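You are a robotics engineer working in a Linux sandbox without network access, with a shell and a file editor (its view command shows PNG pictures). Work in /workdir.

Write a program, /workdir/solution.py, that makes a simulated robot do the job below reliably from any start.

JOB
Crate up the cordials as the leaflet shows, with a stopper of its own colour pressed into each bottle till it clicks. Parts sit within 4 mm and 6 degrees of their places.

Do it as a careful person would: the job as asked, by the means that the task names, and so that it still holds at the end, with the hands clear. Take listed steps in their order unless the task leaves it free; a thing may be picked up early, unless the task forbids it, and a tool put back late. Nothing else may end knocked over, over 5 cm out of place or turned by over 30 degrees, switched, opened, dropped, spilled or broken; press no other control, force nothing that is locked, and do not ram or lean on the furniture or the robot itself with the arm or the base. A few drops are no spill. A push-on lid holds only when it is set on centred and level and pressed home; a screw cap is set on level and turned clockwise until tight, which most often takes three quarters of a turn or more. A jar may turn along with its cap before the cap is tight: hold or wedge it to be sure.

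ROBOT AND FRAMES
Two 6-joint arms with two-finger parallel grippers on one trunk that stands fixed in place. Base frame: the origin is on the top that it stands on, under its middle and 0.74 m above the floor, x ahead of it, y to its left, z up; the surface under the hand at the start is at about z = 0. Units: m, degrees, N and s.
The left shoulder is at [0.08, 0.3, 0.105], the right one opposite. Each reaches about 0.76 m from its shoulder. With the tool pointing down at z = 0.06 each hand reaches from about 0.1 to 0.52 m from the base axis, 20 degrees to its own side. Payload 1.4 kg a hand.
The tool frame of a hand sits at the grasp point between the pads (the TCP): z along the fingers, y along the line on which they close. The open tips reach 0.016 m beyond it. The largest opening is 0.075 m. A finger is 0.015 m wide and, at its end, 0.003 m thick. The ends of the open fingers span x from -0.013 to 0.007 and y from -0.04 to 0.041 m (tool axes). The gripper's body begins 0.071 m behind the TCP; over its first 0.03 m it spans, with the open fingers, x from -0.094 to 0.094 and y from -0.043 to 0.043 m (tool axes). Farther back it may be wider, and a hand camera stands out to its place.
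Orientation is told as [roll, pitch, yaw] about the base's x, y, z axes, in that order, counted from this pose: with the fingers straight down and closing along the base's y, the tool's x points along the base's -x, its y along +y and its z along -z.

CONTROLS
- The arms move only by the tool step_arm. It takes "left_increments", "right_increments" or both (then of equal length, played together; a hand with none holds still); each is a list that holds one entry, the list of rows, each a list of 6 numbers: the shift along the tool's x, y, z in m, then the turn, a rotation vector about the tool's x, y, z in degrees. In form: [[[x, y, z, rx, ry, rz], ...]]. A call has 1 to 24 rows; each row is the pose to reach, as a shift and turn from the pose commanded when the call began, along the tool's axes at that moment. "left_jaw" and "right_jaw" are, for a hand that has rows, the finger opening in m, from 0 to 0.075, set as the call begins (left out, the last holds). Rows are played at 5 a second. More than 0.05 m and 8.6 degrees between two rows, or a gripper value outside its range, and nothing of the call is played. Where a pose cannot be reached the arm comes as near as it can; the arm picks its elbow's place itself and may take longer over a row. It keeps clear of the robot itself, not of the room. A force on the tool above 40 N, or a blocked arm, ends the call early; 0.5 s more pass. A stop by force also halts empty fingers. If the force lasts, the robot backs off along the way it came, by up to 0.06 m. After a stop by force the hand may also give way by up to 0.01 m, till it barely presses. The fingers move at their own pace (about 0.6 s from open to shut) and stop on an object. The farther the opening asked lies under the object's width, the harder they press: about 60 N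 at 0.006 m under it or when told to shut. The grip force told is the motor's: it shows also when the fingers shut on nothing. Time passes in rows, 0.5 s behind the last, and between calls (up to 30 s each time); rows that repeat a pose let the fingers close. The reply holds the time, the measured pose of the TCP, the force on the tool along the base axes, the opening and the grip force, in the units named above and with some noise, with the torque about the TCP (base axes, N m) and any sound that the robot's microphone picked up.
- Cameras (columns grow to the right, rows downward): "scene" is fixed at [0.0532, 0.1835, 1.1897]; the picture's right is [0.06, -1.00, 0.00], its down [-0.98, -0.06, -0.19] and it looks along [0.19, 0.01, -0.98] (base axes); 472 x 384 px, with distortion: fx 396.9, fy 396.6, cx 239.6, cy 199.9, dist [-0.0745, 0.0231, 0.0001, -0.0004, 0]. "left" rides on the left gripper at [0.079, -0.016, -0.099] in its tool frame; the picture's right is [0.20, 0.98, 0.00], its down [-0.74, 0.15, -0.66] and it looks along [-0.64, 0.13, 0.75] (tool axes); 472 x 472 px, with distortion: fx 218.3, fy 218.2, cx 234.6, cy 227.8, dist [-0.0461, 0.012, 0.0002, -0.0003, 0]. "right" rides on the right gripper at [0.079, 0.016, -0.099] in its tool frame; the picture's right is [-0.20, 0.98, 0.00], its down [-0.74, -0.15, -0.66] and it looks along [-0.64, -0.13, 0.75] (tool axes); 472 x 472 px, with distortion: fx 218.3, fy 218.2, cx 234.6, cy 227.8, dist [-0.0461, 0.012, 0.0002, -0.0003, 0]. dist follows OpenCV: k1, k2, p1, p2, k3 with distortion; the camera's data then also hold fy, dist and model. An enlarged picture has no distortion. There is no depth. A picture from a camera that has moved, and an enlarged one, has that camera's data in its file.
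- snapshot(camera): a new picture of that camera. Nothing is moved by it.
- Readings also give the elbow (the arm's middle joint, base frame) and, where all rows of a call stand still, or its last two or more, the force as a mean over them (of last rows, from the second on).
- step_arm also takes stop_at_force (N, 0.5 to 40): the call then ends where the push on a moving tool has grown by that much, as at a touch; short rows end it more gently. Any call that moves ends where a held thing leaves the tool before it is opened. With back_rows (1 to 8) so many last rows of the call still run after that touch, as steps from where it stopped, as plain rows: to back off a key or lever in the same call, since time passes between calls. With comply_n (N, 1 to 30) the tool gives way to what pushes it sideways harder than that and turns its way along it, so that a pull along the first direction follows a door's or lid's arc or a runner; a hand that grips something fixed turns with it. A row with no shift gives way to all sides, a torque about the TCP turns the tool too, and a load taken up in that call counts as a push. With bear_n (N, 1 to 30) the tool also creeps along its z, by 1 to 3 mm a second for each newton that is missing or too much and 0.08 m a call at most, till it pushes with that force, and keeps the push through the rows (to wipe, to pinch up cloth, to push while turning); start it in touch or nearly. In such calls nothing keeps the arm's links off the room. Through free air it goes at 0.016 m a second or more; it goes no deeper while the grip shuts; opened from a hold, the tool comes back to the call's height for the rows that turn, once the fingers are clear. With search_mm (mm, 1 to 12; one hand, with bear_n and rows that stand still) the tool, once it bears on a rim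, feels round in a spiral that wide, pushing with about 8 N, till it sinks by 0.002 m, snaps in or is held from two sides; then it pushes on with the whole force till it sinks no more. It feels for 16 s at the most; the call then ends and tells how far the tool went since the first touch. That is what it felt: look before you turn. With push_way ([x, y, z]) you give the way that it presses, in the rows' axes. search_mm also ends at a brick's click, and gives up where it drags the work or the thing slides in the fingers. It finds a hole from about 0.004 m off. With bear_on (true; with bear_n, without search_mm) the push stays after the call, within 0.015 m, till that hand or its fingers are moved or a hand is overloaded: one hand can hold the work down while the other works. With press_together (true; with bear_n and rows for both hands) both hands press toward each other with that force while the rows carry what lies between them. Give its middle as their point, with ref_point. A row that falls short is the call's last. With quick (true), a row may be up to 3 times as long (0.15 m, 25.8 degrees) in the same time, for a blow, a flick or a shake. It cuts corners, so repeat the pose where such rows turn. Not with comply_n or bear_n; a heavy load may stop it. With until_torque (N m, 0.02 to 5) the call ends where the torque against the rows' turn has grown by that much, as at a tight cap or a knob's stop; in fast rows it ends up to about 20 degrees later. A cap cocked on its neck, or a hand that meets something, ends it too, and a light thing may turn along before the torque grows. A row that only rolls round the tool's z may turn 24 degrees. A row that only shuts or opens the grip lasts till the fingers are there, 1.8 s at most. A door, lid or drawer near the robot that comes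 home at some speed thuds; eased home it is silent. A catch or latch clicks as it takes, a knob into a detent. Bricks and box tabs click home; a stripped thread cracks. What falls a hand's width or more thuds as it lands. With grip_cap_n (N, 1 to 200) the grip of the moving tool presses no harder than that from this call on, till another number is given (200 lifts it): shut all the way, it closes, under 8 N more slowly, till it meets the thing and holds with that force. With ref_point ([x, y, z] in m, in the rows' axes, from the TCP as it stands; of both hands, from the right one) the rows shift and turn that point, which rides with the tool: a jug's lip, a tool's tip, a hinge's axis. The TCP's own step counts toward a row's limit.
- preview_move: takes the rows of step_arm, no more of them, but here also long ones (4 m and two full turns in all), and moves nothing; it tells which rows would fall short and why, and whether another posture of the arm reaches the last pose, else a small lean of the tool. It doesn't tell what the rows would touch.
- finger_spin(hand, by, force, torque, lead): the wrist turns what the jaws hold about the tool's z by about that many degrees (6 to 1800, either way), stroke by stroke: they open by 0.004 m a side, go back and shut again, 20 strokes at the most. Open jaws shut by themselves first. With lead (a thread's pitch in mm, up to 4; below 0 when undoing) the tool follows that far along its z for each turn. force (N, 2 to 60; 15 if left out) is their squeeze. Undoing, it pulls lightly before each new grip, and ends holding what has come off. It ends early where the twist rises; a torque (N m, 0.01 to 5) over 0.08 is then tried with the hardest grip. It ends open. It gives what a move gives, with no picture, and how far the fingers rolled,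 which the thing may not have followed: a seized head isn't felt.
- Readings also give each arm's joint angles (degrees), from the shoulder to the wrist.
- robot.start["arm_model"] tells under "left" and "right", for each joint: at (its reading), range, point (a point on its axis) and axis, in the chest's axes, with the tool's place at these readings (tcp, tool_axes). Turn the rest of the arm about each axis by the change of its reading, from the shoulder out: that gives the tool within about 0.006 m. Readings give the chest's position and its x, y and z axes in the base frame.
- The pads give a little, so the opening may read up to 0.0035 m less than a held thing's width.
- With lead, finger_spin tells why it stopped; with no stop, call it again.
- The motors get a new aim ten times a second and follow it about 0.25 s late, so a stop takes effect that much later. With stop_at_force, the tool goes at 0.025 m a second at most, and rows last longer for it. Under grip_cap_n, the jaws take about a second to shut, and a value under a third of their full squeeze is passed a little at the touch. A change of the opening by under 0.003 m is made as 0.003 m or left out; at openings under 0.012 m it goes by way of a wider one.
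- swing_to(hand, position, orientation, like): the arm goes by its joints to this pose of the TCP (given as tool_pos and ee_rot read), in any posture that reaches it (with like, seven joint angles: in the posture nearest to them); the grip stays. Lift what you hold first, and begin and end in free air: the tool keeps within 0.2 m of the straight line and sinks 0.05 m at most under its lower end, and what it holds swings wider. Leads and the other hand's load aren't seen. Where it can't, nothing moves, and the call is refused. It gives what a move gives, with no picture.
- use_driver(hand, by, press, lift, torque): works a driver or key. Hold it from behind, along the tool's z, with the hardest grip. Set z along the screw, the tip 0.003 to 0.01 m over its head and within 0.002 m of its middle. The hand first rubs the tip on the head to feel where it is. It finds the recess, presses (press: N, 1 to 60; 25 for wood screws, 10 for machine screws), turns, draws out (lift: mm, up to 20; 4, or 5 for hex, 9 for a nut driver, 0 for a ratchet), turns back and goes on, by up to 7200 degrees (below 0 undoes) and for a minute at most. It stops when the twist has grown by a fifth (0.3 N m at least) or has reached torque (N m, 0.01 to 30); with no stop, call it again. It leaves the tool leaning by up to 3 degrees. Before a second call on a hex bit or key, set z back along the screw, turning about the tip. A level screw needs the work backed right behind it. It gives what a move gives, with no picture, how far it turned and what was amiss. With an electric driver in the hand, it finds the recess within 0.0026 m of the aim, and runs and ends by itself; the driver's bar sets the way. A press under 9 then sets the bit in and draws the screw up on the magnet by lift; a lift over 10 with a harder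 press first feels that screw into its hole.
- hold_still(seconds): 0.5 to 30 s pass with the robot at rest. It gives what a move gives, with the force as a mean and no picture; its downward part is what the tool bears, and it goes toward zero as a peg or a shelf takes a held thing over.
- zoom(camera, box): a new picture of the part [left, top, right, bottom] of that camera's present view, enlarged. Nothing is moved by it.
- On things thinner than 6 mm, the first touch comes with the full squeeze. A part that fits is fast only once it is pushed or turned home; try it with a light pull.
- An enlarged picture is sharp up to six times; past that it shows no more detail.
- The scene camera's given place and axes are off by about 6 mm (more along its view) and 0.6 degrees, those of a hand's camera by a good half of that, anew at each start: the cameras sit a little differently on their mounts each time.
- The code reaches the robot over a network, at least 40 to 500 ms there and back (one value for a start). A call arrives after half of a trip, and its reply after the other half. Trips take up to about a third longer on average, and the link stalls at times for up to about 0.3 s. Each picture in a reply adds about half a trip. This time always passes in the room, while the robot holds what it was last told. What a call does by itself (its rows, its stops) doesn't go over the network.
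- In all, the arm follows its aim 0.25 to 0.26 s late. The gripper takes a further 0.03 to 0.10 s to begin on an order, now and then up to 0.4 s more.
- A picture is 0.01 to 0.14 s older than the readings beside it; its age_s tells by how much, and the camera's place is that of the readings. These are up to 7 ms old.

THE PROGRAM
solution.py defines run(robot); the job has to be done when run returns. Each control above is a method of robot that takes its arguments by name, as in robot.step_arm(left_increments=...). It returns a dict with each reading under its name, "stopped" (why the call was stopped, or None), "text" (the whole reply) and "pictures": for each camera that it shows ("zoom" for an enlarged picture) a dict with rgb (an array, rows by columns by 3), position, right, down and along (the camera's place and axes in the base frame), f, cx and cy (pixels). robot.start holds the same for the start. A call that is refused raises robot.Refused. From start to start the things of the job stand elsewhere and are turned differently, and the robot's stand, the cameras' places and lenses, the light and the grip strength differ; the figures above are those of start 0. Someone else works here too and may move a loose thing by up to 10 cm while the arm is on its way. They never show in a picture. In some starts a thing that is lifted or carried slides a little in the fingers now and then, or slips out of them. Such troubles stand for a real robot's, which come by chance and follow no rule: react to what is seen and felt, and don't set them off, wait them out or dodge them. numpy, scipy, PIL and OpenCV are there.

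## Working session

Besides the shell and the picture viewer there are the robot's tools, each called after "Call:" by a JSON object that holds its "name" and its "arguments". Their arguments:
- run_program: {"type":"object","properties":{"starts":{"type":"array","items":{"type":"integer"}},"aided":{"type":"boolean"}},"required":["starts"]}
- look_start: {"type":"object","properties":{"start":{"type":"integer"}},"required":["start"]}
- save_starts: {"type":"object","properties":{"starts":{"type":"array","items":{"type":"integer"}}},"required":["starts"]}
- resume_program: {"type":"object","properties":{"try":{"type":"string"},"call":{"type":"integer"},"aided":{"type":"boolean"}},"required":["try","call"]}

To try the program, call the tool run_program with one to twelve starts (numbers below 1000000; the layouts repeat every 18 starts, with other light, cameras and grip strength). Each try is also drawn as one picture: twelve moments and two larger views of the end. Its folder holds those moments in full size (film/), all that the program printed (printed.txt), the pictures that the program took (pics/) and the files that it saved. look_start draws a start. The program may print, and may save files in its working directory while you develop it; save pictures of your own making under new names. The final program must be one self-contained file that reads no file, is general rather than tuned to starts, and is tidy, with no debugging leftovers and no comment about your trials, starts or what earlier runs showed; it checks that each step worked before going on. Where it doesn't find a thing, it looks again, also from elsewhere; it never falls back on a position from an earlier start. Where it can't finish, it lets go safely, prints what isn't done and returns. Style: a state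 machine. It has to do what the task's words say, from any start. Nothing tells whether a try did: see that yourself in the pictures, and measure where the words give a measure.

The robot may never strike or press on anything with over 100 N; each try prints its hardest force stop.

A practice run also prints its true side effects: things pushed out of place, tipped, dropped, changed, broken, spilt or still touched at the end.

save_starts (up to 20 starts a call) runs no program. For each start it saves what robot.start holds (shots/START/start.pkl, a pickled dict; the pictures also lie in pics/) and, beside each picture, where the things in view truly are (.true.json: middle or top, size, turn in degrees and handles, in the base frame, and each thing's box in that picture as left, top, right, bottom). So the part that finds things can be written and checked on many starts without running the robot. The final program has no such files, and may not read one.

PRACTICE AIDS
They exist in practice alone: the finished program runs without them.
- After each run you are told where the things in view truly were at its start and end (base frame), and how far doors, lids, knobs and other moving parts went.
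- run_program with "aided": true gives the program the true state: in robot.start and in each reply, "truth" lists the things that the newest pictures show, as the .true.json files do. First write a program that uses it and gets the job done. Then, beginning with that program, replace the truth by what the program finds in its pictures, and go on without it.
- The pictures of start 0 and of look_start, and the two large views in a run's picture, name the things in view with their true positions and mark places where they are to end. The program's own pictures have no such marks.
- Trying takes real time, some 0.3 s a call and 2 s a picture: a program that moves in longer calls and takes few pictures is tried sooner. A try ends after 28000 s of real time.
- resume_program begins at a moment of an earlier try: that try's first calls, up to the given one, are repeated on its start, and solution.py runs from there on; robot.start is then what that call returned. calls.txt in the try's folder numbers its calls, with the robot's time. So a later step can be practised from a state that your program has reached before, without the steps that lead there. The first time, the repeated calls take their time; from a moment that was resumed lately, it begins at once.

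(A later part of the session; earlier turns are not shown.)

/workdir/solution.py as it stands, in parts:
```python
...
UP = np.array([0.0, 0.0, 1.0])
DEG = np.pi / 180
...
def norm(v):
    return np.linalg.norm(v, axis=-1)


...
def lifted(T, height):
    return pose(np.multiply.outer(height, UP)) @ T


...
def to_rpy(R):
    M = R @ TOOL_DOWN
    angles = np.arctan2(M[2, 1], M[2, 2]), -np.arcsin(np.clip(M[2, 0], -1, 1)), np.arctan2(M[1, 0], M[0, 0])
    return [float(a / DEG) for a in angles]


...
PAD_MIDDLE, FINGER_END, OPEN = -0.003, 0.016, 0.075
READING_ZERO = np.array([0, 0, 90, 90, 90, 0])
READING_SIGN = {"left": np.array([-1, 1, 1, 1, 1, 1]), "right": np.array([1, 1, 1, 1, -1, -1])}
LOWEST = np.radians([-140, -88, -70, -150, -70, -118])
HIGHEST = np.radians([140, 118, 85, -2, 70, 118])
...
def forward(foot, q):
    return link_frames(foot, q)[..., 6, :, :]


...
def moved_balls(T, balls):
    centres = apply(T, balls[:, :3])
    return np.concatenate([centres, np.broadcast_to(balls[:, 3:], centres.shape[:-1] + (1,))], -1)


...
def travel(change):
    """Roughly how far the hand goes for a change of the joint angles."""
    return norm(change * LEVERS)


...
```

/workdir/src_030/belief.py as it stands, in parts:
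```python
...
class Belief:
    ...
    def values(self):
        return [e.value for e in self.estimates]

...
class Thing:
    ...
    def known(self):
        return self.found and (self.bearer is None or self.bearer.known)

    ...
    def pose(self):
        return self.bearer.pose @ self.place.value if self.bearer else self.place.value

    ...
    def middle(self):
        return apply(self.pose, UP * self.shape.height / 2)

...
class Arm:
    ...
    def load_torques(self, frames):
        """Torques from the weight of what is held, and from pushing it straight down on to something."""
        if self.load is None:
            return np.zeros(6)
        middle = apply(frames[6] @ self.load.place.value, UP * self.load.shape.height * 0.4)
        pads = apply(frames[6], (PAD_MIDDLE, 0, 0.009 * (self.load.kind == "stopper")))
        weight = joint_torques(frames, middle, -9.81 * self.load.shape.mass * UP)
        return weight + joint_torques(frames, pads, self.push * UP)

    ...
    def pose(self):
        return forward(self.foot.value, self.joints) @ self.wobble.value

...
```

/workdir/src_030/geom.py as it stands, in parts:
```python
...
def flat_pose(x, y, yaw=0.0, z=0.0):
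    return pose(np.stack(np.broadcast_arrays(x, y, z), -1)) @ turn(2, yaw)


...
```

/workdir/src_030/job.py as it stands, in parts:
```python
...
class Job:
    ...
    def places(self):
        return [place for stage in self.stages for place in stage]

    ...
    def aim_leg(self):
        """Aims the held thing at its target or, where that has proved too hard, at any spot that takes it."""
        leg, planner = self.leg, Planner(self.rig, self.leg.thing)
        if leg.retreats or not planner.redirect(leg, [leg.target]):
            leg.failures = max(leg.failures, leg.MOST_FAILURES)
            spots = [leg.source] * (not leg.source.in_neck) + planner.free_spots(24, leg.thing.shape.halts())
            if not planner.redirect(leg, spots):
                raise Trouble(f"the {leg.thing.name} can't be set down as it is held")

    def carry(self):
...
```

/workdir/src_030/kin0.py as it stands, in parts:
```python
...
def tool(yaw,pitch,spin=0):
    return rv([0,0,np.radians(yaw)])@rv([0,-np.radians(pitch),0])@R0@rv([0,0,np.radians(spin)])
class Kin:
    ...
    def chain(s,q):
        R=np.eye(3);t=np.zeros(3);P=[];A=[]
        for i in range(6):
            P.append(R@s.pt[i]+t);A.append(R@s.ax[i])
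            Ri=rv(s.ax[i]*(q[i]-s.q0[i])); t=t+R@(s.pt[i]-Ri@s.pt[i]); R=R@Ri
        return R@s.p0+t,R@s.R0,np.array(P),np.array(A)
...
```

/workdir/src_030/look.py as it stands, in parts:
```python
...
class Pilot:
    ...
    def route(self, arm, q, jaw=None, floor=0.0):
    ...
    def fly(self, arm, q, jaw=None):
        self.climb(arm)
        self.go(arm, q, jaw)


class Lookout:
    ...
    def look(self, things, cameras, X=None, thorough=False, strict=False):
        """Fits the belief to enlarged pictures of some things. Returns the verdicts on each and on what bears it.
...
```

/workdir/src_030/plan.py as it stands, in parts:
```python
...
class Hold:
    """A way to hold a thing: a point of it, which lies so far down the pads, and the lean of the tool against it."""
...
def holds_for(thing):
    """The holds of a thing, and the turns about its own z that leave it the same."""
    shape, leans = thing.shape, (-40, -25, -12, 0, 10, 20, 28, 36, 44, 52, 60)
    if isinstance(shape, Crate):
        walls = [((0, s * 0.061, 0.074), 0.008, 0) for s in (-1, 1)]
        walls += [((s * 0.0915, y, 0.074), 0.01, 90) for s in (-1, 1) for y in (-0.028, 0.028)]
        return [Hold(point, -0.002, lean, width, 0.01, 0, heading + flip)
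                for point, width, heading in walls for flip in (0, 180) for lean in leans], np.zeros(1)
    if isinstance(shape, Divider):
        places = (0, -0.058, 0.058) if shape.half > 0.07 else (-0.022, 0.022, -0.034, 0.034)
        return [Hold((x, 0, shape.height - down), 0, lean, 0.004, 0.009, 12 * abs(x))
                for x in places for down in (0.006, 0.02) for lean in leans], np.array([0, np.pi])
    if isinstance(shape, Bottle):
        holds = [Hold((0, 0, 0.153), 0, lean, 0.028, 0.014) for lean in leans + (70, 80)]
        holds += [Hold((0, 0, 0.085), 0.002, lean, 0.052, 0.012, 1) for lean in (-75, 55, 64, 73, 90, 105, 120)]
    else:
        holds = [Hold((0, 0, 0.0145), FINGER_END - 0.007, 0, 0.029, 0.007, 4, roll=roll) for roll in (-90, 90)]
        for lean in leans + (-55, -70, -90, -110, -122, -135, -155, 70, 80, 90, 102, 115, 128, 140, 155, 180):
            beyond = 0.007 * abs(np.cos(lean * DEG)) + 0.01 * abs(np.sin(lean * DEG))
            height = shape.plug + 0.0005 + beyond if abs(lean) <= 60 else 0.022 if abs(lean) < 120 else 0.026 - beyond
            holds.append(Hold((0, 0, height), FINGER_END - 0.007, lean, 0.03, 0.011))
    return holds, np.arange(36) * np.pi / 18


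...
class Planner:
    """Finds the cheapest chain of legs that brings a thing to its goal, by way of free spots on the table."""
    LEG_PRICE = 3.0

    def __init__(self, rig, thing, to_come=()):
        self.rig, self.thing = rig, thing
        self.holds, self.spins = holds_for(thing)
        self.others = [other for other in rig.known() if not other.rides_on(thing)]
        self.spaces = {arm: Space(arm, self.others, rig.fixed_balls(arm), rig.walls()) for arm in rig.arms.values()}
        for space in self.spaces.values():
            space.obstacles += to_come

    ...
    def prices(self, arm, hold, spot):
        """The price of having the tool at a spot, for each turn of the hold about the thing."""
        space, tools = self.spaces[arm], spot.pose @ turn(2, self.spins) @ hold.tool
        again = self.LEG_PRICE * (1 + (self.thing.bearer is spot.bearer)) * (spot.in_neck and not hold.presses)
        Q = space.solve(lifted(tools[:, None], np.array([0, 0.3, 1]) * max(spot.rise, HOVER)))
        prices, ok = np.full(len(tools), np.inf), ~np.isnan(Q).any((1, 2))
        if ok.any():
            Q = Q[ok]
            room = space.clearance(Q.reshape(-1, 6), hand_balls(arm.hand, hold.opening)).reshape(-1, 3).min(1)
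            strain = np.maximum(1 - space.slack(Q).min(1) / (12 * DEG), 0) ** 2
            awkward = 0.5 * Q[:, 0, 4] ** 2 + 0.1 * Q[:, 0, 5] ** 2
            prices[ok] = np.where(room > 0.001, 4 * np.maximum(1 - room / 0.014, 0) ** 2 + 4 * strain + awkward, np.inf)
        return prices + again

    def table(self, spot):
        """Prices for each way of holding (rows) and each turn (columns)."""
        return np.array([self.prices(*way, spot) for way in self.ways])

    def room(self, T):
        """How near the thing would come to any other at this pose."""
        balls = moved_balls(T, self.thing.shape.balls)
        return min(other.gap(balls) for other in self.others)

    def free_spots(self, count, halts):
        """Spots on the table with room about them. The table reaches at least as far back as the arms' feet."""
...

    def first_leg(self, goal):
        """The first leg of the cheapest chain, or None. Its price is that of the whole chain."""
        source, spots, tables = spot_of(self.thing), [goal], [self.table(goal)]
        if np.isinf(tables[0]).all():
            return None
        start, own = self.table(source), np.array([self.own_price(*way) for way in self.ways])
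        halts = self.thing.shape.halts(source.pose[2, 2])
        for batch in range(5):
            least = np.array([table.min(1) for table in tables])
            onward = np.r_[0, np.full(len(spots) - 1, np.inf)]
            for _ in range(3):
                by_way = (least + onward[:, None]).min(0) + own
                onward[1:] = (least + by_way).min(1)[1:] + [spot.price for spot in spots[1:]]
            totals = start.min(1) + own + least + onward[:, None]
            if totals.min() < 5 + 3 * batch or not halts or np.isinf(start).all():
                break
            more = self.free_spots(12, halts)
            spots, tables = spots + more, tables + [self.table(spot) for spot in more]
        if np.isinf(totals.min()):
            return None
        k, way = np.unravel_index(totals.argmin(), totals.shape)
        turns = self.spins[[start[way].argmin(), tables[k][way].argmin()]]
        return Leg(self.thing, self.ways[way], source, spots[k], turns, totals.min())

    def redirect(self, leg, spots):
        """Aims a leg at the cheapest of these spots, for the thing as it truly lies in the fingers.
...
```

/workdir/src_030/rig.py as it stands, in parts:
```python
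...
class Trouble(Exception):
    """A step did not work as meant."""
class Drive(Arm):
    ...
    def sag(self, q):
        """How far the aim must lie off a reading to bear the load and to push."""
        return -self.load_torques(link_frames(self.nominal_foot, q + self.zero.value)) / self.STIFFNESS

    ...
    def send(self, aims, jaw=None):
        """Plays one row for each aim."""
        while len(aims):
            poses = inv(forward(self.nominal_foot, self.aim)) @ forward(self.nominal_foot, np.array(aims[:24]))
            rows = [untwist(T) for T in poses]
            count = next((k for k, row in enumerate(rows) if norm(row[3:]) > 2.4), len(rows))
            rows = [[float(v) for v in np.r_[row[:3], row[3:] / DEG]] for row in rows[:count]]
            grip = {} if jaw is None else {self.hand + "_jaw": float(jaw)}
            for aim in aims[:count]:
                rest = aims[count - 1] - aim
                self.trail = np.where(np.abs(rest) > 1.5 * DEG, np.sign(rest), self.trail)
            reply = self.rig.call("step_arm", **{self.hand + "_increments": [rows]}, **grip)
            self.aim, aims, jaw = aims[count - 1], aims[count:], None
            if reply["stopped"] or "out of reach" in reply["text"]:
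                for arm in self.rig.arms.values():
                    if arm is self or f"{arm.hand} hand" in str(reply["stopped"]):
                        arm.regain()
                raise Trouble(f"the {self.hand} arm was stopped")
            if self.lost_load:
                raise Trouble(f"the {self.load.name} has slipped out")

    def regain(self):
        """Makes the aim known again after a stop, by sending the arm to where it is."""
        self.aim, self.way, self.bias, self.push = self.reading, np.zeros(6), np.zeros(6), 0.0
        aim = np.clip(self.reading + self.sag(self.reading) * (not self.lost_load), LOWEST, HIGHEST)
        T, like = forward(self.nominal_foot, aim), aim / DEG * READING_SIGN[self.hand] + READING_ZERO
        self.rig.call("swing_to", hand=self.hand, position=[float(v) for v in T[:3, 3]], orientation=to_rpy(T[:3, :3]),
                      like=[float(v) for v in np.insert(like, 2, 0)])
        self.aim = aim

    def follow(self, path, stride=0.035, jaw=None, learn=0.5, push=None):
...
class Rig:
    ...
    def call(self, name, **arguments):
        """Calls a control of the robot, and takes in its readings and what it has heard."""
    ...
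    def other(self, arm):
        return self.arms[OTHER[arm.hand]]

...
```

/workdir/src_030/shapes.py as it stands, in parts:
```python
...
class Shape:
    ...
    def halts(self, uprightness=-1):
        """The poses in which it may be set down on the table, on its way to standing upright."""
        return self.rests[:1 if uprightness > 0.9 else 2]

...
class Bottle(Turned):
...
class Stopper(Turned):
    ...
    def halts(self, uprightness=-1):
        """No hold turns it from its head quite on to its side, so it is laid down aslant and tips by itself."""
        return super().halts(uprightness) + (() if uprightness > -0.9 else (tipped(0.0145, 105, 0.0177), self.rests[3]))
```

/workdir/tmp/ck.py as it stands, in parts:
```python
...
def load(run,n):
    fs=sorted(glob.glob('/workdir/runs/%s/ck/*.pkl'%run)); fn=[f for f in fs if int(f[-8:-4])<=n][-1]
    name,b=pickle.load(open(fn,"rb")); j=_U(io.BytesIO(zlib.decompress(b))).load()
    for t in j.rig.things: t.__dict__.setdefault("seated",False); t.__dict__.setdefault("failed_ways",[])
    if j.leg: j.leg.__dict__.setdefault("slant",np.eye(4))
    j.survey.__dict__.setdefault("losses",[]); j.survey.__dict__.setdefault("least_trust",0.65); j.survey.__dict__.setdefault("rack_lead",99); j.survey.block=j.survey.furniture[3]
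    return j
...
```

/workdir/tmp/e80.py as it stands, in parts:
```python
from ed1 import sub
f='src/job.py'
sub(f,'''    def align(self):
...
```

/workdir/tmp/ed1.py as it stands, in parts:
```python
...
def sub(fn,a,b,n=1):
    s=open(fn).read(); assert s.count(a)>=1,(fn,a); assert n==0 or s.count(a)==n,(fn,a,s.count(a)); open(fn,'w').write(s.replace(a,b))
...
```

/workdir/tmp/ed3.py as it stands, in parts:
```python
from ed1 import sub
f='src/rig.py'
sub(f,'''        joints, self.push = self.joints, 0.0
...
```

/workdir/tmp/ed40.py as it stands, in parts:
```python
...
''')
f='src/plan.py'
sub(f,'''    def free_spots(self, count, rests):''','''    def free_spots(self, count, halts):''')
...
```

```bash
cd /workdir && sed -n 125,358p src/look.py; ./lg 032_start100 488 560 | grep -v "fit \|glide" | cut -c1-170 | head -50
```

```text
        self.fixes = dict.fromkeys(HANDS, 0)

    def high_postures(self, arm, floor, count, robot_balls=None):
        """Free postures at random."""
        Q = self.rig.rng.uniform([-115, -60, -55, -100, -50, -80], [115, 70, 45, -8, 50, 80], (count, 6)) * DEG
        Q[:, 0] = Q[:, 0] * 0.85 - 15 * DEG * SIDE[arm.hand]
        Q[:, 3] = np.clip(self.rig.rng.uniform(-75, 25, count) * DEG - Q[:, 1] - Q[:, 2], -120 * DEG, -8 * DEG)
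        space = self.pilot.space(arm, floor, robot_balls)
        return Q[(space.slack(Q) > 0) & (space.clearance(Q, hand_balls(arm.hand, OPEN)) >= space.NEAR)]

    def shade(self, arm, Q, X):
        """For each posture: which points the arm would hide from the scene camera."""
        balls = arm_balls(link_frames(arm.foot.value, Q), PALM_BALLS[::3] + [0, 0, 0, 0.025])
        return np.array([behind_balls(self.rig.scene.value[:3, 3], X, b) for b in balls])

    def sight(self, arm, Q, X, balls):
        """For each posture: how near its camera would see each point, as one over the distance."""
        lens = self.rig.lenses[arm.hand]
        own = moved_balls(inv(arm.mount.value), finger_balls(OPEN)[::2] * [1, 1, 1, 1.5])
        cameras, seen = forward(arm.foot.value, Q) @ arm.mount.value, []
        for C, Y in zip(cameras, apply(inv(cameras), X)):
            ok = (Y[:, 2] > 0.12) & lens.shows(lens.project(Y), 25)
            if ok.any():
                ok[ok] = ~behind_balls(np.zeros(3), Y[ok], own) & ~behind_balls(C[:3, 3], X[ok], balls)
            seen.append(ok / np.maximum(norm(Y), 0.25))
        return np.array(seen)

    def uncover(self, arm):
        """Moves an arm to where it hides the least from the scene camera."""
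        grid = np.meshgrid(range(-120, 121, 15), (-45, -30, -15, 0), (-40, -20, 0, 20))
        swivel, shoulder, elbow = (angles.ravel() * DEG for angles in grid)
        Q = np.c_[swivel, shoulder, elbow, np.clip(-60 * DEG - shoulder - elbow, -2, -0.15), np.zeros((len(swivel), 2))]
        Q = Q[self.pilot.space(arm, ABOVE_ALL - 0.02).clearance(Q, arm.on_tool()) > 0.025]
        if len(Q):
            hides = self.shade(arm, Q, TABLE_POINTS) @ self.survey.chances / self.survey.chances.sum()
            best = Q[np.argsort(hides + 0.01 * travel(Q - arm.joints))[:4]]
            routes = (self.pilot.route(arm, q, floor=self.floor) for q in best)
            path = next((path for path in routes if path is not None), None)
            if path is not None:
                arm.follow(path, 0.04)

    @property
    def floor(self):
        """The height over which no thing can be in the way that has not been found."""
        return (ABOVE_BOTTLES if self.survey.leaflet.found else ABOVE_ALL - 0.02) - 0.02

    def tour(self, arm, count):
        """Looks at the table from postures that are unlike each other, which also tells the errors of the arm."""
        rig, survey = self.rig, self.survey
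        Q = self.high_postures(arm, self.floor + 0.02, 4000)
        apart, balls = np.full(len(Q), 1.0), rig.other(arm).balls()
        for _ in range(count if len(Q) else 0):
            things = [thing for thing in rig.known() if thing.kind not in ("leaflet", "rack")]
            X, weights = [thing.middle for thing in things], [1 + 4 * (t.root in survey.unproven) for t in things]
            if survey.sought():
                X += list(TABLE_POINTS[rig.rng.choice(len(TABLE_POINTS), 30, p=survey.chances / survey.chances.sum())])
                weights += [0.5 if self.fixes[arm.hand] < 3 else 2] * 30
            worth = self.sight(arm, Q, np.array(X), balls) @ weights
            k = np.argmax(np.sqrt(worth / (worth.max() + 1e-9)) * apart - 0.05 * travel(Q - arm.joints))
            apart = np.minimum(apart, norm((Q - Q[k]) * [0.8, 0.8, 0.8, 0.8, 1, 0.7]))
            path = self.pilot.route(arm, Q[k], floor=self.floor)
            if path is not None:
                arm.follow(path, 0.04)
                paints = self.watch(rig.picture(arm.hand), arm.hand)
                if paints and survey.sought():
                    survey.search(paints)

    def hunt(self):
        """Looks for all that is missing, with the scene camera and with those of the free hands."""
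        survey, arms = self.survey, [arm for arm in self.rig.arms.values() if not arm.load]
        missing = survey.missing()
        for attempt in range(5):
            if attempt == 3:
                survey.lower_the_bar()
            for step in (self.pilot.climb, self.uncover):
                for arm in arms:
                    step(arm)
            survey.search(self.watch(survey.whole_scene(), "scene"))
            for arm in arms:
                calibrated = self.fixes[arm.hand] >= self.ENOUGH_FIXES
                if not calibrated or survey.sought() or survey.unproven and attempt:
                    self.tour(arm, 3 if calibrated else 7)
            for thing in survey.loose():
                if thing.found and thing in missing and survey.likenesses(thing):
                    self.check(thing)
                if thing.flavour and thing in survey.unproven and attempt == 1:
                    survey.lose(thing)
            missing, doubted = survey.missing(), survey.sought() or survey.unproven.intersection(survey.loose())
            if not missing and min(self.fixes.values()) >= self.ENOUGH_FIXES and (attempt or not doubted):
                return

    def stand_by(self, arm, busy, X, also):
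        """Posts an arm clear of the other one's busy postures, with its camera on the points X."""
        other, stand = self.rig.other(arm), self.rig.stand_balls()
        balls = arm_balls(link_frames(other.foot.value, busy), PALM_BALLS[::3] + [0, 0, 0, 0.025])
        Q = self.high_postures(arm, ABOVE_BOTTLES - 0.02, 2500, stand)
        if self.pilot.space(arm, ABOVE_BOTTLES - 0.04, stand).clearance(arm.joints[None], arm.on_tool())[0] > 0.015:
            Q = np.r_[[arm.joints], Q]
        if not len(Q):
            raise Trouble(f"the {arm.hand} arm finds no room")
        own = arm_balls(link_frames(arm.foot.value, Q), hand_balls(arm.hand, OPEN)[::4])[:, FIXED_COUNT:]
        gaps = np.min([ball_gaps(own, posed).min(1) for posed in balls], 0) + 0.015 * (travel(Q - arm.joints) < 0.001)
        Q = Q[gaps >= min(0.075, gaps.max() - 0.008)]
        rays = unit(X.mean(0) - (forward(arm.foot.value, Q) @ arm.mount.value)[:, :3, 3])
        across = norm(np.cross(rays, unit(X.mean(0) - self.rig.scene.value[:3, 3])))
        worth = np.sqrt(self.sight(arm, Q, X, balls[-1]).mean(1) / 3) * (0.4 + 0.6 * across) * (rays[:, 2] < -0.2)
        Q, worth = Q[worth >= np.sort(worth)[-80:][0]], worth[worth >= np.sort(worth)[-80:][0]]
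        worth -= self.shade(arm, Q, X).mean(1) + 0.3 * self.shade(arm, Q, also).mean(1)
        q = Q[np.argmax(worth + 0.15 * (travel(Q - arm.joints) < 0.001))]
        if travel(q - arm.joints) > 0.001:
            self.pilot.fly(arm, q, OPEN)

    def verdict(self, thing, outlines, paints):
        """Whether a view bears a thing's pose out (1), gainsays it (-1) or can't tell (0)."""
        def judged(value, low, high):
            return int(value > high) - int(value < low)

        parts, votes = [thing] if thing.flavour else self.survey.family(thing), 0
        for part in parts:
            if part.flavour:
                seen, match = paints.agreement(part, self.rig.known(), self.rig.balls())
                samples = len(outlines[part].edge) if part in outlines else 0
                edges = np.clip(3 * (outlines[part].support - 0.3), -0.4, 0.6) if samples > 25 else 0
                if seen > 0.25:  # in the hand's shadow the paint is hard to tell
                    votes += judged(max(match, -0.5 if part.held else -1) + edges, -0.2, 0.2)
                elif part is thing and samples > 40:
                    votes += judged(edges, -0.35, 0.1)
        wood = np.concatenate([outlines[part].trust for part in parts if part in outlines and not part.flavour] + [[]])
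        return int(np.sign(votes + (2 * judged(wood.mean(), 0.3, 0.45) if len(wood) > 15 else 0)))

    def watch(self, view, camera):
        """Holds the loose things against a wide view. Returns its paints, unless the camera could not be placed."""
        rig, survey, saved = self.rig, self.survey, self.rig.belief.save()
        outlines, paints = rig.fit(view), Paints(view, rig)
        verdicts = {thing: self.verdict(thing, outlines, paints) for thing in survey.loose() if thing.found}
        if camera in HANDS and sum(verdicts.values()) < (2 if self.fixes[camera] < 3 else 0):
            rig.belief.restore(saved)
            paints = None
            if self.fixes[camera] < self.ENOUGH_FIXES:
                return None
        elif camera in HANDS:
            self.fixes[camera] += 1
            survey.prove([thing for thing, verdict in verdicts.items() if verdict > 0], view)
        for thing, verdict in verdicts.items():
            if verdict < 0 and not survey.often_lost(thing):
                self.check(thing)
        return paints

    def check(self, thing):
        """Takes a closer look at a loose thing, and loses it where that does not bear it out."""
        verdicts = self.look([thing], [name for name in CAMERAS if self.fixes.get(name, 1)], thorough=True)[thing]
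        if min(verdicts, default=0) < 0 and sum(verdicts) < (thing in self.survey.unproven):
            self.survey.lose(thing)

    def all_in_place(self, cameras):
        """Whether the loose things still are where they were."""
        missing = len(self.survey.missing())
        for name in cameras:
            self.watch(self.rig.picture(name), name)
        return len(self.survey.missing()) == missing

    def close_views(self, things, cameras, X):
        """Enlarged views of the points X, from those cameras that would show any of the things."""
        rig, views = self.rig, []
        parts = [part for thing in things for part in self.survey.family(thing)]
        for name in cameras:
            lens = rig.lenses[name]
            ahead = X[apply(inv(lens.camera()[0]), X)[:, 2] > 0.03]
            shown = [len(Outline(lens, part, rig.known(), rig.balls()).edge) for part in parts]
            if len(ahead) and max(shown, default=0) >= 6:
                views.append(rig.picture_of(name, (ahead[:, None] + corners(*[(-0.014, 0.014)] * 3)).reshape(-1, 3)))
        return views

    def better_pose(self, thing, views, fits, thorough):
        """A pose, beyond the doubt that there was, which the views bear out clearly better; or None."""
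        trust = trust_in(thing, fits)
        guesses = [(T, 0.3) for T in self.survey.likenesses(thing)] if thorough else []
        if thorough and thing.kind == "stopper" and not thing.bearer and trust.mean() < 0.5:
            guesses += [(T, 0.3) for view in views for T in self.survey.nearby(thing, Paints(view, self.rig))]
        if thing.held and thing.kind == "stopper" and len(views) > 1 and trust.mean() < 0.68:
            guesses += [(T, 0.2) for T in self.survey.depths(thing)]
        if thing.held and trust.mean() < (0.5 if thing.flavour else 0.66):
            guesses += [(thing.pose, scale) for scale in (1, 1.5, 2, 3)]
            guesses += [(T, 1) for T in self.survey.slides(thing) if trust.mean() < 0.35]
        elif trust.mean() < 0.6:
            guesses += [(thing.pose, 1)]
        trials = [self.survey.trial(thing, T, scale, views) for T, scale in guesses]
        best, T = max(trials, key=lambda trial: merit_of(trial[0]), default=(trust, None))
        return T if clearly_better(best, trust) else None

    def refined_fits(self, things, views, thorough):
        """Fits the belief to some views, and tries other poses for the things that do not fit well."""
        rig = self.rig
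        saved, fits = rig.belief.save(), [rig.fit(view) for view in views]
        for thing in things:
            T = self.better_pose(thing, views, fits, thorough)
            if T is not None:
                fitted, T = rig.belief.save(), inv(thing.bearer.pose) @ T if thing.bearer else T
                rig.belief.restore(saved)
                self.survey.suppose(thing, thing.bearer.pose @ T if thing.bearer else T, 0.5)
                supposed, refits = rig.belief.save(), [rig.fit(view) for view in views]
                if merit_of(trust_in(thing, refits)) > merit_of(trust_in(thing, fits)):
                    saved, fits = supposed, refits
                else:
                    rig.belief.restore(fitted)
        return fits

    def look(self, things, cameras, X=None, thorough=False, strict=False):
        """Fits the belief to enlarged pictures of some things. Returns the verdicts on each and on what bears it.

        In a strict look it is not enough that the first thing is about there: its edges have to fit, too, or else
        nothing is learnt from the pictures.
        """
        rig, X = self.rig, np.concatenate([sample_points(thing) for thing in things]) if X is None else X
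        views, first = self.close_views(things, cameras, X), things[0]
        things = list(dict.fromkeys([thing.root for thing in things] + things))
        for thing in things:
            thing.loosen(0.15)
        saved, fits = rig.belief.save(), self.refined_fits(things, views, thorough)
        if any(misfits(thing, fits, 0.42) for thing in things):  # an arm may be farther off than was thought
            fitted = rig.belief.save()
            rig.belief.restore(saved)
            for arm in rig.arms.values():
                arm.wobble.loosen(10 * arm.WOBBLE)
            refits = self.refined_fits(things, views, thorough)
            if clearly_better(trust_in(None, refits), trust_in(None, fits)):
                fits = refits
            else:
                rig.belief.restore(fitted)
        if strict and misfits(first, fits, 0.3):
            rig.belief.restore(saved)
            return {thing: [-1] * (thing is first) for thing in things}
        paints = [Paints(view, rig) for view in views]
        return {thing: [self.verdict(thing, *shown) for shown in zip(fits, paints)] for thing in things}
 488 GRASP
 489 LIFT
 490 STOPPED stopped in row 12 (left hand): the arm was blocked; the commanded pose is now the measured one
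 491 TROUBLE the left arm was stopped
 491 RECOVER
 491 LIFT
 496 CARRY
 496 TROUBLE the right arm finds no free way
 496 RECOVER
 496 LIFT
 501 CARRY
 501 TROUBLE the right arm finds no free way
 501 RECOVER
 501 LIFT
 506 CARRY
 507 STOPPED stopped in row 6 (left hand): the arm was blocked; the commanded pose is now the measured one
 508 TROUBLE the left arm was stopped
 508 RECOVER
 508 LIFT
 513 CARRY
 514 STOPPED stopped in row 6 (left hand): the arm was blocked; the commanded pose is now the measured one
 515 TROUBLE the left arm was stopped
 515 RECOVER
 515 LIFT
 520 CARRY
 521 STOPPED stopped in row 6 (left hand): the arm was blocked; the commanded pose is now the measured one
 522 TROUBLE the left arm was stopped
 522 RECOVER
 522 LIFT
 527 CARRY
 528 STOPPED stopped in row 6 (left hand): the arm was blocked; the commanded pose is now the measured one
 529 TROUBLE the left arm was stopped
 529 RECOVER
 529 LIFT
 534 CARRY
 535 STOPPED stopped in row 6 (left hand): the arm was blocked; the commanded pose is now the measured one
 536 TROUBLE the left arm was stopped
 536 RECOVER
 536 LIFT
 541 CARRY
 542 STOPPED stopped in row 6 (left hand): the arm was blocked; the commanded pose is now the measured one
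 543 TROUBLE the left arm was stopped
 543 GIVE_UP
 547 LOST apple bottle [ 193.4 -198.8 83. ]
 553 go left [ 15. -15. -25. -15. 0. 0.] miss [ 1.1 -1.1 -1.7]
 555 go right [-15. -15. -25. -15. 0. 0.] miss [ 0. -6.3 5.4]
 555 REPORT
```

```bash
cd /workdir && sed -n 72,103p src/shapes.py && grep -n "def tipped" -A6 src/*.py && cat tmp/ed1.py | head -20 && cat tmp/mkres.py && cat tmp/recorder.py && cat tmp/trace.py | head -60
```

```text
            for i in (-1, 1) for j in (-1, 1) if (eye[0] * i > x) != (eye[1] * j > y)]


class Shape:
    """Solids for occlusion and collision, and the edges seen from an eye. The origin is under the middle.

    What can be held also has a mass and balls that fill it. Rests are the poses that it can lie in on the table.
    """
    solids, rests, height, radius = (), (), 0.0, 0.0
    size_doubt = 0.0  # by what share its size in a picture may mislead about its distance
    most_yaw, guess_doubt = np.pi / 2, 0.4  # how far round its marks are sought, and how loose a first guess is

    def marks(self, step):
        """The level edges that it can be found by, wherever it is seen from."""
        return []

    def edges(self, eye, step):
        return self.marks(step)

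    def halts(self, uprightness=-1):
        """The poses in which it may be set down on the table, on its way to standing upright."""
        return self.rests[:1 if uprightness > 0.9 else 2]

    def distance(self, X):
        return np.min([solid.distance(X) for solid in self.solids], 0)

    def hides(self, eye, X, margin):
        return np.any([solid.hides(eye, X, margin) for solid in self.solids], 0)


class Crate(Shape):
    outer, inner, height, floor, radius = (0.0965, 0.065), (0.0865, 0.057), 0.074, 0.008, 0.123
src/shapes.py:270:def tipped(middle, tilt, height):
src/shapes.py-271-    """The pose of a thing that is tipped by so many degrees, with its middle at this height."""
src/shapes.py-272-    return pose(UP * height) @ turn(1, tilt * DEG) @ pose(-UP * middle)
src/shapes.py-273-
src/shapes.py-274-
src/shapes.py-275-class Bottle(Turned):
src/shapes.py-276-    mass = 0.38
import re
def sub(fn,a,b,n=1):
    s=open(fn).read(); assert s.count(a)>=1,(fn,a); assert n==0 or s.count(a)==n,(fn,a,s.count(a)); open(fn,'w').write(s.replace(a,b))
if __name__=='__main__':
    sub('src/shapes.py','0.074, 0.01, 0.123','0.074, 0.008, 0.123')
    sub('src/shapes.py','pitch, row, mass = 0.059, 0.0295, 0.3','pitch, row, mass = 0.059, 0.0295, 0.0')
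    sub('src/shapes.py','mass, body, neck, lip = 0.25, 0.026, 0.013, 0.0142','mass = 0.38')
    sub('src/shapes.py','mass, plug, head = 0.008, 0.015, 0.015','mass, plug = 0.008, 0.015')
    f='src/belief.py'
    sub(f,'''else value @ twist(change[e.rows])

''','''else value @ twist(change[e.rows])

    def save(self):
        return self.values(), self.covariance.copy()

    def restore(self, saved):
        self.covariance = saved[1].copy()
        self.shift(saved[0], np.zeros(self.SIZE))

# usage: mkres.py run n [stop-expression]: dev build that goes on from a checkpoint
import sys,subprocess,base64,pickle
run,n=sys.argv[1],int(sys.argv[2]); stop=sys.argv[3] if len(sys.argv)>3 else 'False'; extra=sys.argv[4] if len(sys.argv)>4 else 'pass'
b=base64.b64encode(open('runs/%s/ck/%04d.pkl'%(run,n),'rb').read()).decode()
open('tmp/_res.py','w').write('''
# ---- dev resume
_CK = %r
def run(robot):
    import base64, io, zlib
    name, b = _pk.loads(base64.b64decode(_CK)); job = _U(io.BytesIO(zlib.decompress(b))).load()
    job.rig.robot = robot; _S['n'] = %d; _S['job'] = job; job.prepare = getattr(job, name); job.troubles = 0
    _S['stop'] = lambda job, name: %s
    %s
    try: job.run()
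    finally:
        _pk.dump(_marks, open('marks.pkl', 'wb')); _pk.dump(_verd, open('verd.pkl', 'wb')); print('pictures', _S['pic'], 'time', _S['t'])
''' % (b,n,stop,extra))
s=open('tmp/trace.py').read().replace("robot, self.rig.robot = self.rig.robot, None;","robot, self.rig.robot = self.rig.robot, None; self.__dict__.pop('prepare', None);"); open('tmp/_trace.py','w').write(s)
subprocess.run(['./py','build.py','','tmp/_trace.py','tmp/_res.py','tmp/recorder.py'])


# ---- dev recorder
import pickle as _pickle, time as _time, traceback as _tb
class _Rec:
    def __init__(s, robot):
        s._r = robot; s.start = robot.start; s.Refused = robot.Refused; s.log = [('start', {}, robot.start)]
    def __getattr__(s, name):
        def f(**kw):
            try: r = getattr(s._r, name)(**kw)
            except s.Refused as e:
                s.log.append((name, kw, str(e))); raise
            c = dict(r); c['pictures'] = {k: {a: b for a, b in p.items() if a != 'rgb'} for k, p in r.get('pictures', {}).items()}
            s.log.append((name, kw, c)); return r
        return f
_run = run
def run(robot):
    r = _Rec(robot); t = _time.process_time()
    try: _run(r)
    except Exception as e: print('CRASH', repr(e), [(f.name, f.lineno) for f in _tb.extract_tb(e.__traceback__) if f.name not in ('g', 'f', 'run')])
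    finally:
        _pickle.dump(r.log, open('rec.pkl', 'wb')); print('calls', len(r.log), 'cpu %.0f' % (_time.process_time() - t))


# ---- dev trace
import functools as _ft, pickle as _pk, os as _os
np.set_printoptions(precision=1, suppress=True, linewidth=220)
_log = open('log.txt', 'w'); _S = {'t': 0, 'truth': [], 'job': None, 'n': 0, 'pic': 0, 'seen': {}, 'stop': None}; _marks = []; _verd = []
def note(*a): print('%4d %4.0fs' % (_S['n'], _S['t']), *a, file=_log, flush=True)
_FL = dict(purple='plum', yellow='apple', pink='rhubarb', plum='plum', apple='apple', rhubarb='rhubarb')
def _tname(x):
    n = x['name'].split(); return n[-1] if n[-1] in ('crate', 'rack', 'block', 'leaflet') else x['name'] if n[-1] == 'divider' else _FL.get(n[0], '') + ' ' + n[-1]
def _near(t):
    xs = [x for x in _S['truth'] if _tname(x) == t.name]
    return min(xs, key=lambda x: norm(x['centre'] - t.middle)) if xs and t.known else None
def _err(t):
    x = _near(t); return '' if x is None else 'err%s tilt %.1f/%.0f' % ((t.middle - x['centre']) * 1e3, tilt_of(t.pose) / DEG, x.get('tilt', -1))
def _wrap(cls, name, after):
    f = getattr(cls, name)
    @_ft.wraps(f)
    def g(self, *a, **k):
        r = f(self, *a, **k); after(self, r, *a, **k); return r
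    setattr(cls, name, g)
def _cam(rig, view): return next(n for n, l in rig.lenses.items() if l.camera == view.camera)
def _call(rig, r, name, **k):
    _S['n'] += 1; _S['t'] = r.get('time_s', _S['t']); _S['pic'] += len(r.get('pictures', {})); _S['force'] = {h: r.get(h + '_ft_force') for h in HANDS}
    if r.get('pictures') and 'truth' in r:
        _S['truth'] = r['truth']['things'] if isinstance(r['truth'], dict) else r['truth']
        for x in _S['truth']:
            old = _S['seen'].setdefault(x['name'], []); c = np.array(x['centre']); held = any(a.load and a.load.name == _tname(x) for a in rig.arms.values()) or _S['job'].leg and _S['job'].leg.thing.name == _tname(x) and _S['state'] in ('verify', 'release')
            if all(norm(c - o) > 0.007 for o in old):
                if _S['t'] > 100 and not held: note('TRUTH NEW', x['name'], c * 1e3, x.get('yaw'), x.get('tilt'))
                old.append(c)
    if r.get('stopped'): note('STOPPED', r['stopped'][:150])
    for l in r['text'].splitlines():
        if any(w in l for w in ('sound', 'click', 'thud', 'heard', 'reach')): note('TEXT', l[:150])
_wrap(Rig, 'call', _call)
def _fit(rig, r, view, wanted=None, search=True):
    j = _S['job']; cam = _cam(rig, view)
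    if wanted: return
    _marks.append((_S['n'], cam, {t.name + str(k): (o.uv, o.trust) for k, (t, o) in enumerate(r.items()) if hasattr(o, 'trust')}))
    if j.leg and view.focal[0] not in (rig.lenses[cam].focal[0],):
        ts = [j.leg.thing] + ([j.leg.target.bearer] if j.leg.target.bearer and j.leg.arm.load else [])
        s = ' | '.join('%s n%d s%.2f %s' % (t.kind, len(r[t].edge), r[t].support, _err(t)) for t in ts if t in r)
        if j.leg.arm.load: s += ' miss %s' % (j.leg.arm.miss(j.setting_pose(), j.key_points()).mean(0) * 1e3)
        note('  fit', cam, s)
    else: note('  fit', cam, ' '.join('%.2f' % o.support for o in r.values()))
_wrap(Rig, 'fit', _fit)
def _verdict(l, r, thing, outlines, paints):
    o = outlines.get(thing); x = _near(thing); a = paints.agreement(thing, l.rig.known(), l.rig.balls()) if thing.flavour else (0, 0)
    _verd.append(dict(n=_S['n'], state=_S['state'], cam=_cam(l.rig, paints.view), f=paints.view.focal[0], name=thing.name, v=r, seen=a[0], match=a[1], ne=len(o.edge) if o else 0, sup=o.support if o else 0, err=None if x is None else thing.middle - x['centre'], tilt=(tilt_of(thing.pose) / DEG, x and x.get('tilt')), bearer=type(thing.bearer).__name__, pos=thing.middle))
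    if r < 0: note('  NEG', thing.name, _cam(l.rig, paints.view), 'seen %.2f match %.2f' % a, 'n%d s%.2f' % (_verd[-1]['ne'], _verd[-1]['sup']), _err(thing))
_wrap(Lookout, 'verdict', _verdict)
_wrap(Lookout, 'better_pose', lambda l, r, t, *a: r is not None and note('  BETTER', t.name, untwist(inv(t.pose) @ r) * np.repeat([1e3, 1 / DEG], 3), _err(t)))
_wrap(Survey, 'accept', lambda s, r, t, T, view: note('  FOUND', t.name, _cam(s.rig, view), t.middle * 1e3, _err(t)))
_wrap(Survey, 'lose', lambda s, r, t: note('  LOST', t.name, t.middle * 1e3))
def _glide(arm, r, T, *a, **k):
    j = _S['job']; P = j.key_points() if arm.load else np.zeros((1, 3))
    note('    glide', arm.hand[0], 'miss', arm.miss(T, P).mean(0) * 1e3, 'h %.1f' % (j.height() * 1e3) if arm.load else '', 'push %.1f' % arm.push, 'F', np.round(_S['force'][arm.hand]), 'jaw %.1f' % (arm.jaw * 1e3), 'tilt %.1f' % (norm(rotvec((inv(T) @ arm.pose)[:3, :3])) / DEG))
_wrap(Drive, 'glide', _glide)
_wrap(Pilot, 'go', lambda p, r, arm, q, *a, **k: note('   go', arm.hand, (q / DEG).round(), 'miss', arm.miss(forward(arm.foot.value, q), np.zeros((1, 3)))[0] * 1e3))
def _state(name):
```

```bash
cd /workdir && cat > tmp/e_a.py <<'EOF'
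from ed1 import sub
f='src/rig.py'
sub(f,'''            self.aim, aims, jaw = aims[count - 1], aims[count:], None
            if reply["stopped"] or''','''            self.aim, aims, jaw = aims[count - 1], aims[count:], None
            if self.only_sags(str(reply["stopped"]), count):
                reply = self.swing(self.aim)
            if reply["stopped"] or''')
sub(f,'''    def regain(self):
        """Makes the aim known again after a stop, by sending the arm to where it is."""
        self.aim, self.way, self.bias, self.push = self.reading, np.zeros(6), np.zeros(6), 0.0
        aim = np.clip(self.reading + self.sag(self.reading) * (not self.lost_load), LOWEST, HIGHEST)
        T, like = forward(self.nominal_foot, aim), aim / DEG * READING_SIGN[self.hand] + READING_ZERO
        self.rig.call("swing_to", hand=self.hand, position=[float(v) for v in T[:3, 3]], orientation=to_rpy(T[:3, :3]),
                      like=[float(v) for v in np.insert(like, 2, 0)])
        self.aim = aim
''','''    def only_sags(self, stop, last_row):
        """Whether a stop is for the sag under a bottle's weight, which can pass for a block at the end of a call."""
        laden = self.load is not None and self.load.kind == "bottle" and not self.lost_load
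        return laden and f"row {last_row} ({self.hand} hand): the arm was blocked" in stop

    def swing(self, aim):
        """Makes the aim known again after a stop, which has left it about where the arm is."""
        self.aim = self.reading
        T, like = forward(self.nominal_foot, aim), aim / DEG * READING_SIGN[self.hand] + READING_ZERO
        reply = self.rig.call("swing_to", hand=self.hand, position=[float(v) for v in T[:3, 3]],
                              orientation=to_rpy(T[:3, :3]), like=[float(v) for v in np.insert(like, 2, 0)])
        self.aim = aim
        return reply

    def regain(self):
        """After a stop, sends the arm to where it is."""
        self.way, self.bias, self.push = np.zeros(6), np.zeros(6), 0.0
        self.swing(np.clip(self.reading + self.sag(self.reading) * (not self.lost_load), LOWEST, HIGHEST))
''')
f='src/look.py'
sub(f,'''        if travel(q - arm.joints) > 0.001:
            self.pilot.fly(arm, q, OPEN)''','''        if travel(q - arm.joints) > 0.001 and (not other.load or self.pilot.route(arm, q, OPEN) is not None):
            self.pilot.fly(arm, q, OPEN)''')
sub(f,'''        """Posts an arm clear of the other one's busy postures, with its camera on the points X."""''',
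'''        """Posts an arm clear of the other one's busy postures, with its camera on the points X, unless hemmed in."""''')
f='src/plan.py'
sub(f,'''        holds = [Hold((0, 0, 0.153), 0, lean, 0.028, 0.014) for lean in leans + (70, 80)]
''','''        holds = [Hold((0, 0, 0.153), 0, lean, 0.028, 0.014, max(lean - 60, 0) / 15) for lean in leans + (70, 80)]
''')
sub(f,'''        return prices + again

''','''        return prices + again + 12 * self.pivots(hold, spot)

    def pivots(self, hold, spot):
        """Whether the thing's weight would turn it between the pads."""
        shape = self.thing.shape
        lever = spot.pose[:2, :3] @ (hold.point - UP * shape.height * shape.balance)
        return 9.81 * shape.mass * norm(lever) > self.MOST_TWIST

''')
sub(f,'''    LEG_PRICE = 3.0
''','''    LEG_PRICE, MOST_TWIST = 3.0, 0.1
''')
sub(f,'''    def first_leg(self, goal):''','''    def hanging(self):
        """The thing's pose as it hangs in the fingers, with its lowest point on the table."""
        T = pose(R=self.thing.pose[:3, :3])
        return lifted(T, -(moved_balls(T, self.thing.shape.balls) @ [0, 0, 1, -1]).min())

    def first_leg(self, goal):''')
sub('src/shapes.py','''    size_doubt = 0.0  #''','''    balance = 0.4  # at what share of its height its weight acts
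    size_doubt = 0.0  #''')
sub('src/belief.py','''UP * self.load.shape.height * 0.4)''','''UP * self.load.shape.height * self.load.shape.balance)''')
f='src/job.py'
sub(f,'''        if leg.retreats or not planner.redirect(leg, [leg.target]):
            leg.failures = max(leg.failures, leg.MOST_FAILURES)
            spots = [leg.source] * (not leg.source.in_neck) + planner.free_spots(24, leg.thing.shape.halts())
            if not planner.redirect(leg, spots):
                raise Trouble(f"the {leg.thing.name} can't be set down as it is held")
''','''        if not leg.retreats and planner.redirect(leg, [leg.target]):
            return
        leg.failures, halts = max(leg.failures, leg.MOST_FAILURES), leg.thing.shape.halts()
        if planner.redirect(leg, [leg.source] * (not leg.source.in_neck) + planner.free_spots(24, halts)):
            return
        if not (halts and planner.redirect(leg, planner.free_spots(24, [planner.hanging()]))):
            raise Trouble(f"the {leg.thing.name} can't be set down as it is held")
''')
EOF
./py tmp/e_a.py && ./py build.py && awk 'length>120' solution.py; sed -n 60,200p tmp/trace.py; grep -n "Divider" -A0 src/shapes.py | head; grep -n "rests" src/shapes.py
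```

```text
2852 lines
def _state(name):
    f = getattr(Job, name)
    @_ft.wraps(f)
    def g(self, *a):
        _S['job'] = self; l = self.leg; _S['state'] = name
        note(name.upper(), *([l.thing.name, l.thing.middle * 1e3, l.arm.hand, 'lean %.0f' % (np.arctan2(l.hold.tool[0, 2], -l.hold.tool[2, 2]) / DEG), l.hold.point * 1e3, 'price %.1f' % l.price, 'to', l.target.pose[:3, 3] * 1e3] if name == 'approach' else []))
        if name == 'choose' and not self.legs:
            for t in self.rig.things: note('  THING', t.name, t.middle * 1e3 if t.known else 'MISSING', _err(t), 'unproven' * (t in self.survey.unproven))
            for a_ in self.rig.arms.values(): note('   zero', a_.zero.value / DEG, 'mount', untwist(inv(a_.nominal_mount) @ a_.mount.value) * np.repeat([1e3, 1 / DEG], 3), 'sd', np.sqrt(np.diag(self.rig.belief.covariance)[a_.mount.rows][:3]) * 1e3)
        if name in ('choose', 'recover', 'search'):
            robot, self.rig.robot = self.rig.robot, None; _os.makedirs('ck', exist_ok=True)
            try: _pk.dump((name, _dump(self)), open('ck/%04d.pkl' % _S['n'], 'wb'))
            except Exception as e: note('ck failed', repr(e))
            self.rig.robot = robot
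        if _S['stop'] and _S['stop'](self, name): return None
        try: return f(self, *a)
        except Trouble as e: note('TROUBLE', e); raise
    setattr(Job, name, g)
class _P(_pk.Pickler):
    def persistent_id(s, o): return o.__name__ if isinstance(o, type) and globals().get(o.__name__) is o and o.__module__ == Job.__module__ else None
class _U(_pk.Unpickler):
    def persistent_load(s, n): return globals()[n]
def _dump(job):
    import io, zlib; b = io.BytesIO(); rgb = {n: l.rgb for n, l in job.rig.lenses.items()}
    for l in job.rig.lenses.values(): l.rgb = None
    try: _P(b, 4).dump(job)
    finally:
        for n, l in job.rig.lenses.items(): l.rgb = rgb[n]
    return zlib.compress(b.getvalue(), 1)
def _load(fn):
    import io, zlib; name, b = _pk.load(open(fn, 'rb')); return name, _U(io.BytesIO(zlib.decompress(b))).load()
for _n in 'prepare search choose approach reach grasp draw lift carry align lower press release verify recover trace inspect give_up report'.split():
    if hasattr(Job, _n): _state(_n)
_run0 = run
def run(robot):
    try: _run0(robot)
    finally:
        _pk.dump(_marks, open('marks.pkl', 'wb')); _pk.dump(_verd, open('verd.pkl', 'wb')); print('pictures', _S['pic'], 'time', _S['t'], 'rss', __import__('resource').getrusage(0).ru_maxrss // 1024)
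137:class Divider(Shape):
80:    solids, rests, height, radius = (), (), 0.0, 0.0
94:        return self.rests[:1 if uprightness > 0.9 else 2]
278:    rests = (np.eye(4), tipped(0.0825, 90, 0.026))
294:    rests = (np.eye(4), tipped(0.0145, 90, 0.015), tipped(0.0145, 64, 0.013), tipped(0.0145, 180, 0.0145))
307:        return super().halts(uprightness) + (() if uprightness > -0.9 else (tipped(0.0145, 105, 0.0177), self.rests[3]))
```

```bash
cd /workdir && cat > tmp/t92.py <<'EOF'
import sys,time; sys.path.insert(0,'/workdir/tmp')
from ck import *
j=load('032_start101',452); b=[t for t in j.survey.bottles if t.pose[2,2]<0.5][0]
place=[p for p in j.places() if p.name==b.name and not p.thing][0]
rng=np.random.default_rng(int(sys.argv[1])); T0=b.pose
print([(t.name,(t.middle[:2]*1e3).round()) for t in j.rig.known() if t.bearer is None and t.kind!='stopper'])
for k in range(int(sys.argv[2])):
    while True:
        T=T0 if k==0 else flat_pose(rng.uniform(.15,.6),rng.uniform(-.5,.5),rng.uniform(-np.pi,np.pi))@Bottle.rests[1]
        b.place.value=T; P=Planner(j.rig,b)
        feet=min(norm((a.foot.value-T)[:2,3]) for a in j.rig.arms.values())
        if k==0 or P.room(T)>0.003 and feet>0.13: break
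    t=time.time(); chain=[]; m=b.middle; yaw=np.arctan2(T[1,2],T[0,2])/DEG
    for _ in range(4):
        leg=Planner(j.rig,b).first_leg(place)
        if not leg: chain.append('NONE'); break
        chain.append('%s lean %.0f z%.0f p%.1f ->%s'%(leg.arm.hand[0],np.arctan2(leg.hold.tool[0,2],-leg.hold.tool[2,2])/DEG,leg.hold.point[2]*1e3,leg.price,'goal' if leg.target is place else 'up' if leg.target.pose[2,2]>.9 else 'lie'))
        if leg.target is place: break
        b.place.value=leg.target.pose
    print((m[:2]*1e3).round(),'%4.0f'%yaw,' | '.join(chain),'%.0fs'%(time.time()-t),flush=True)
EOF
(./py tmp/t92.py 1 20 > tmp/o1.txt &  ./py tmp/t92.py 2 20 > tmp/o2.txt; wait); cat tmp/o1.txt; tail -n +3 tmp/o2.txt
```

```text
[('leaflet', array([663., 355.])), ('crate', array([404., 113.])), ('rack', array([383., 343.])), ('block', array([251., 101.])), ('plum bottle', array([546., -76.])), ('apple bottle', array([ 418., -192.]))]
[ 418. -192.]   66 r lean 90 z85 p14.1 ->lie | r lean 64 z85 p7.5 ->up | l lean 36 z153 p0.9 ->goal 3s
[ 577. -188.]  -28 r lean 120 z85 p14.3 ->lie | r lean 73 z85 p7.8 ->up | l lean 36 z153 p0.9 ->goal 3s
[ 354. -366.]  -35 r lean 73 z85 p8.8 ->up | l lean 36 z153 p0.9 ->goal 1s
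[ 275. -339.]  169 r lean -75 z85 p16.1 ->lie | r lean 64 z85 p7.5 ->up | l lean 44 z153 p1.0 ->goal 3s
[ 382. -384.]   44 r lean 73 z85 p8.2 ->up | l lean 36 z153 p0.9 ->goal 1s
[ 417. -240.]  122 r lean 64 z85 p7.8 ->up | l lean 52 z153 p1.4 ->goal 1s
[217. 320.]   66 l lean 64 z85 p7.8 ->up | l lean 44 z153 p1.0 ->goal 1s
[ 504. -308.]  109 r lean 64 z85 p7.9 ->up | l lean 36 z153 p0.9 ->goal 1s
[ 236. -418.]  128 r lean -75 z85 p13.8 ->lie | r lean 64 z85 p8.9 ->up | l lean 70 z153 p2.6 ->goal 3s
[ 273. -493.]   52 r lean 64 z85 p7.8 ->up | l lean 44 z153 p1.0 ->goal 1s
[ 584. -349.]   -6 r lean 120 z85 p14.1 ->lie | r lean 73 z85 p8.0 ->up | l lean 36 z153 p0.9 ->goal 3s
[ 524. -437.]  117 r lean -75 z85 p14.0 ->lie | r lean 64 z85 p8.0 ->up | l lean 36 z153 p0.9 ->goal 2s
[ 461. -321.]  -37 r lean 90 z85 p13.8 ->lie | r lean 73 z85 p8.0 ->up | l lean 52 z153 p1.4 ->goal 2s
[540. 132.]  112 NONE 0s
[ 598. -257.]  -88 r lean 73 z85 p12.9 ->up | l lean 44 z153 p1.2 ->goal 1s
[ 464. -371.]  -45 r lean 90 z85 p13.6 ->lie | r lean 73 z85 p7.6 ->up | l lean 52 z153 p1.4 ->goal 2s
[ 199. -297.]  -78 r lean 64 z85 p9.9 ->up | l lean 36 z153 p0.9 ->goal 1s
[ 531. -376.]   84 r lean 73 z85 p9.2 ->up | l lean 44 z153 p1.0 ->goal 1s
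[ 289. -104.]  159 r lean 73 z85 p8.5 ->up | l lean 36 z153 p0.9 ->goal 1s
[241. 488.]   93 l lean 73 z85 p8.0 ->up | l lean 36 z153 p0.9 ->goal 1s
[ 235. -445.]  -81 r lean 73 z85 p7.1 ->up | l lean 36 z153 p0.9 ->goal 1s
[ 462. -393.] -142 r lean -75 z85 p14.1 ->lie | r lean 64 z85 p7.4 ->up | l lean 36 z153 p0.9 ->goal 3s
[241. 384.]   65 l lean 73 z85 p7.7 ->up | l lean 36 z153 p0.9 ->goal 1s
[ 195. -461.]   73 r lean 64 z85 p7.5 ->up | l lean 36 z153 p0.9 ->goal 1s
[ 201. -480.]  120 r lean -75 z85 p14.2 ->lie | r lean 64 z85 p7.5 ->up | l lean 44 z153 p1.0 ->goal 3s
[ 522. -390.] -159 r lean -75 z85 p14.1 ->lie | r lean 64 z85 p7.9 ->up | l lean 44 z153 p1.0 ->goal 3s
[ 172. -110.]  -48 r lean 64 z85 p7.9 ->up | l lean 36 z153 p0.9 ->goal 1s
[ 386. -493.] -127 r lean 64 z85 p7.4 ->up | l lean 36 z153 p0.9 ->goal 1s
[ 426. -215.]  147 r lean -75 z85 p14.4 ->lie | r lean 64 z85 p7.9 ->up | l lean 44 z153 p1.0 ->goal 3s
[ 583. -441.] -105 r lean 90 z85 p18.0 ->lie | r lean 73 z85 p7.6 ->up | l lean 44 z153 p1.0 ->goal 3s
[174. 477.]   41 l lean 73 z85 p7.3 ->up | l lean 44 z153 p1.0 ->goal 1s
[324. -53.]  110 r lean 120 z85 p15.5 ->lie | r lean 73 z85 p7.6 ->up | l lean 36 z153 p0.9 ->goal 2s
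[ 585. -456.]  138 r lean -40 z153 p18.8 ->up | l lean 44 z153 p1.2 ->goal 2s
[ 397. -211.] -142 r lean -75 z85 p13.7 ->lie | r lean 64 z85 p8.0 ->up | l lean 36 z153 p0.9 ->goal 3s
[ 518. -382.]  168 r lean -75 z85 p13.9 ->lie | r lean 64 z85 p7.3 ->up | l lean 36 z153 p0.9 ->goal 2s
[ 575. -255.]   51 r lean 120 z85 p14.5 ->lie | r lean 64 z85 p7.4 ->up | l lean 44 z153 p1.0 ->goal 3s
[ 219. -109.]   25 r lean 73 z85 p7.8 ->up | l lean 44 z153 p1.0 ->goal 1s
[ 588. -232.]  -87 r lean 73 z85 p9.5 ->up | l lean 44 z153 p1.0 ->goal 1s
[ 578. -346.]    6 r lean 120 z85 p15.3 ->lie | r lean 64 z85 p8.0 ->up | l lean 44 z153 p1.0 ->goal 3s
```

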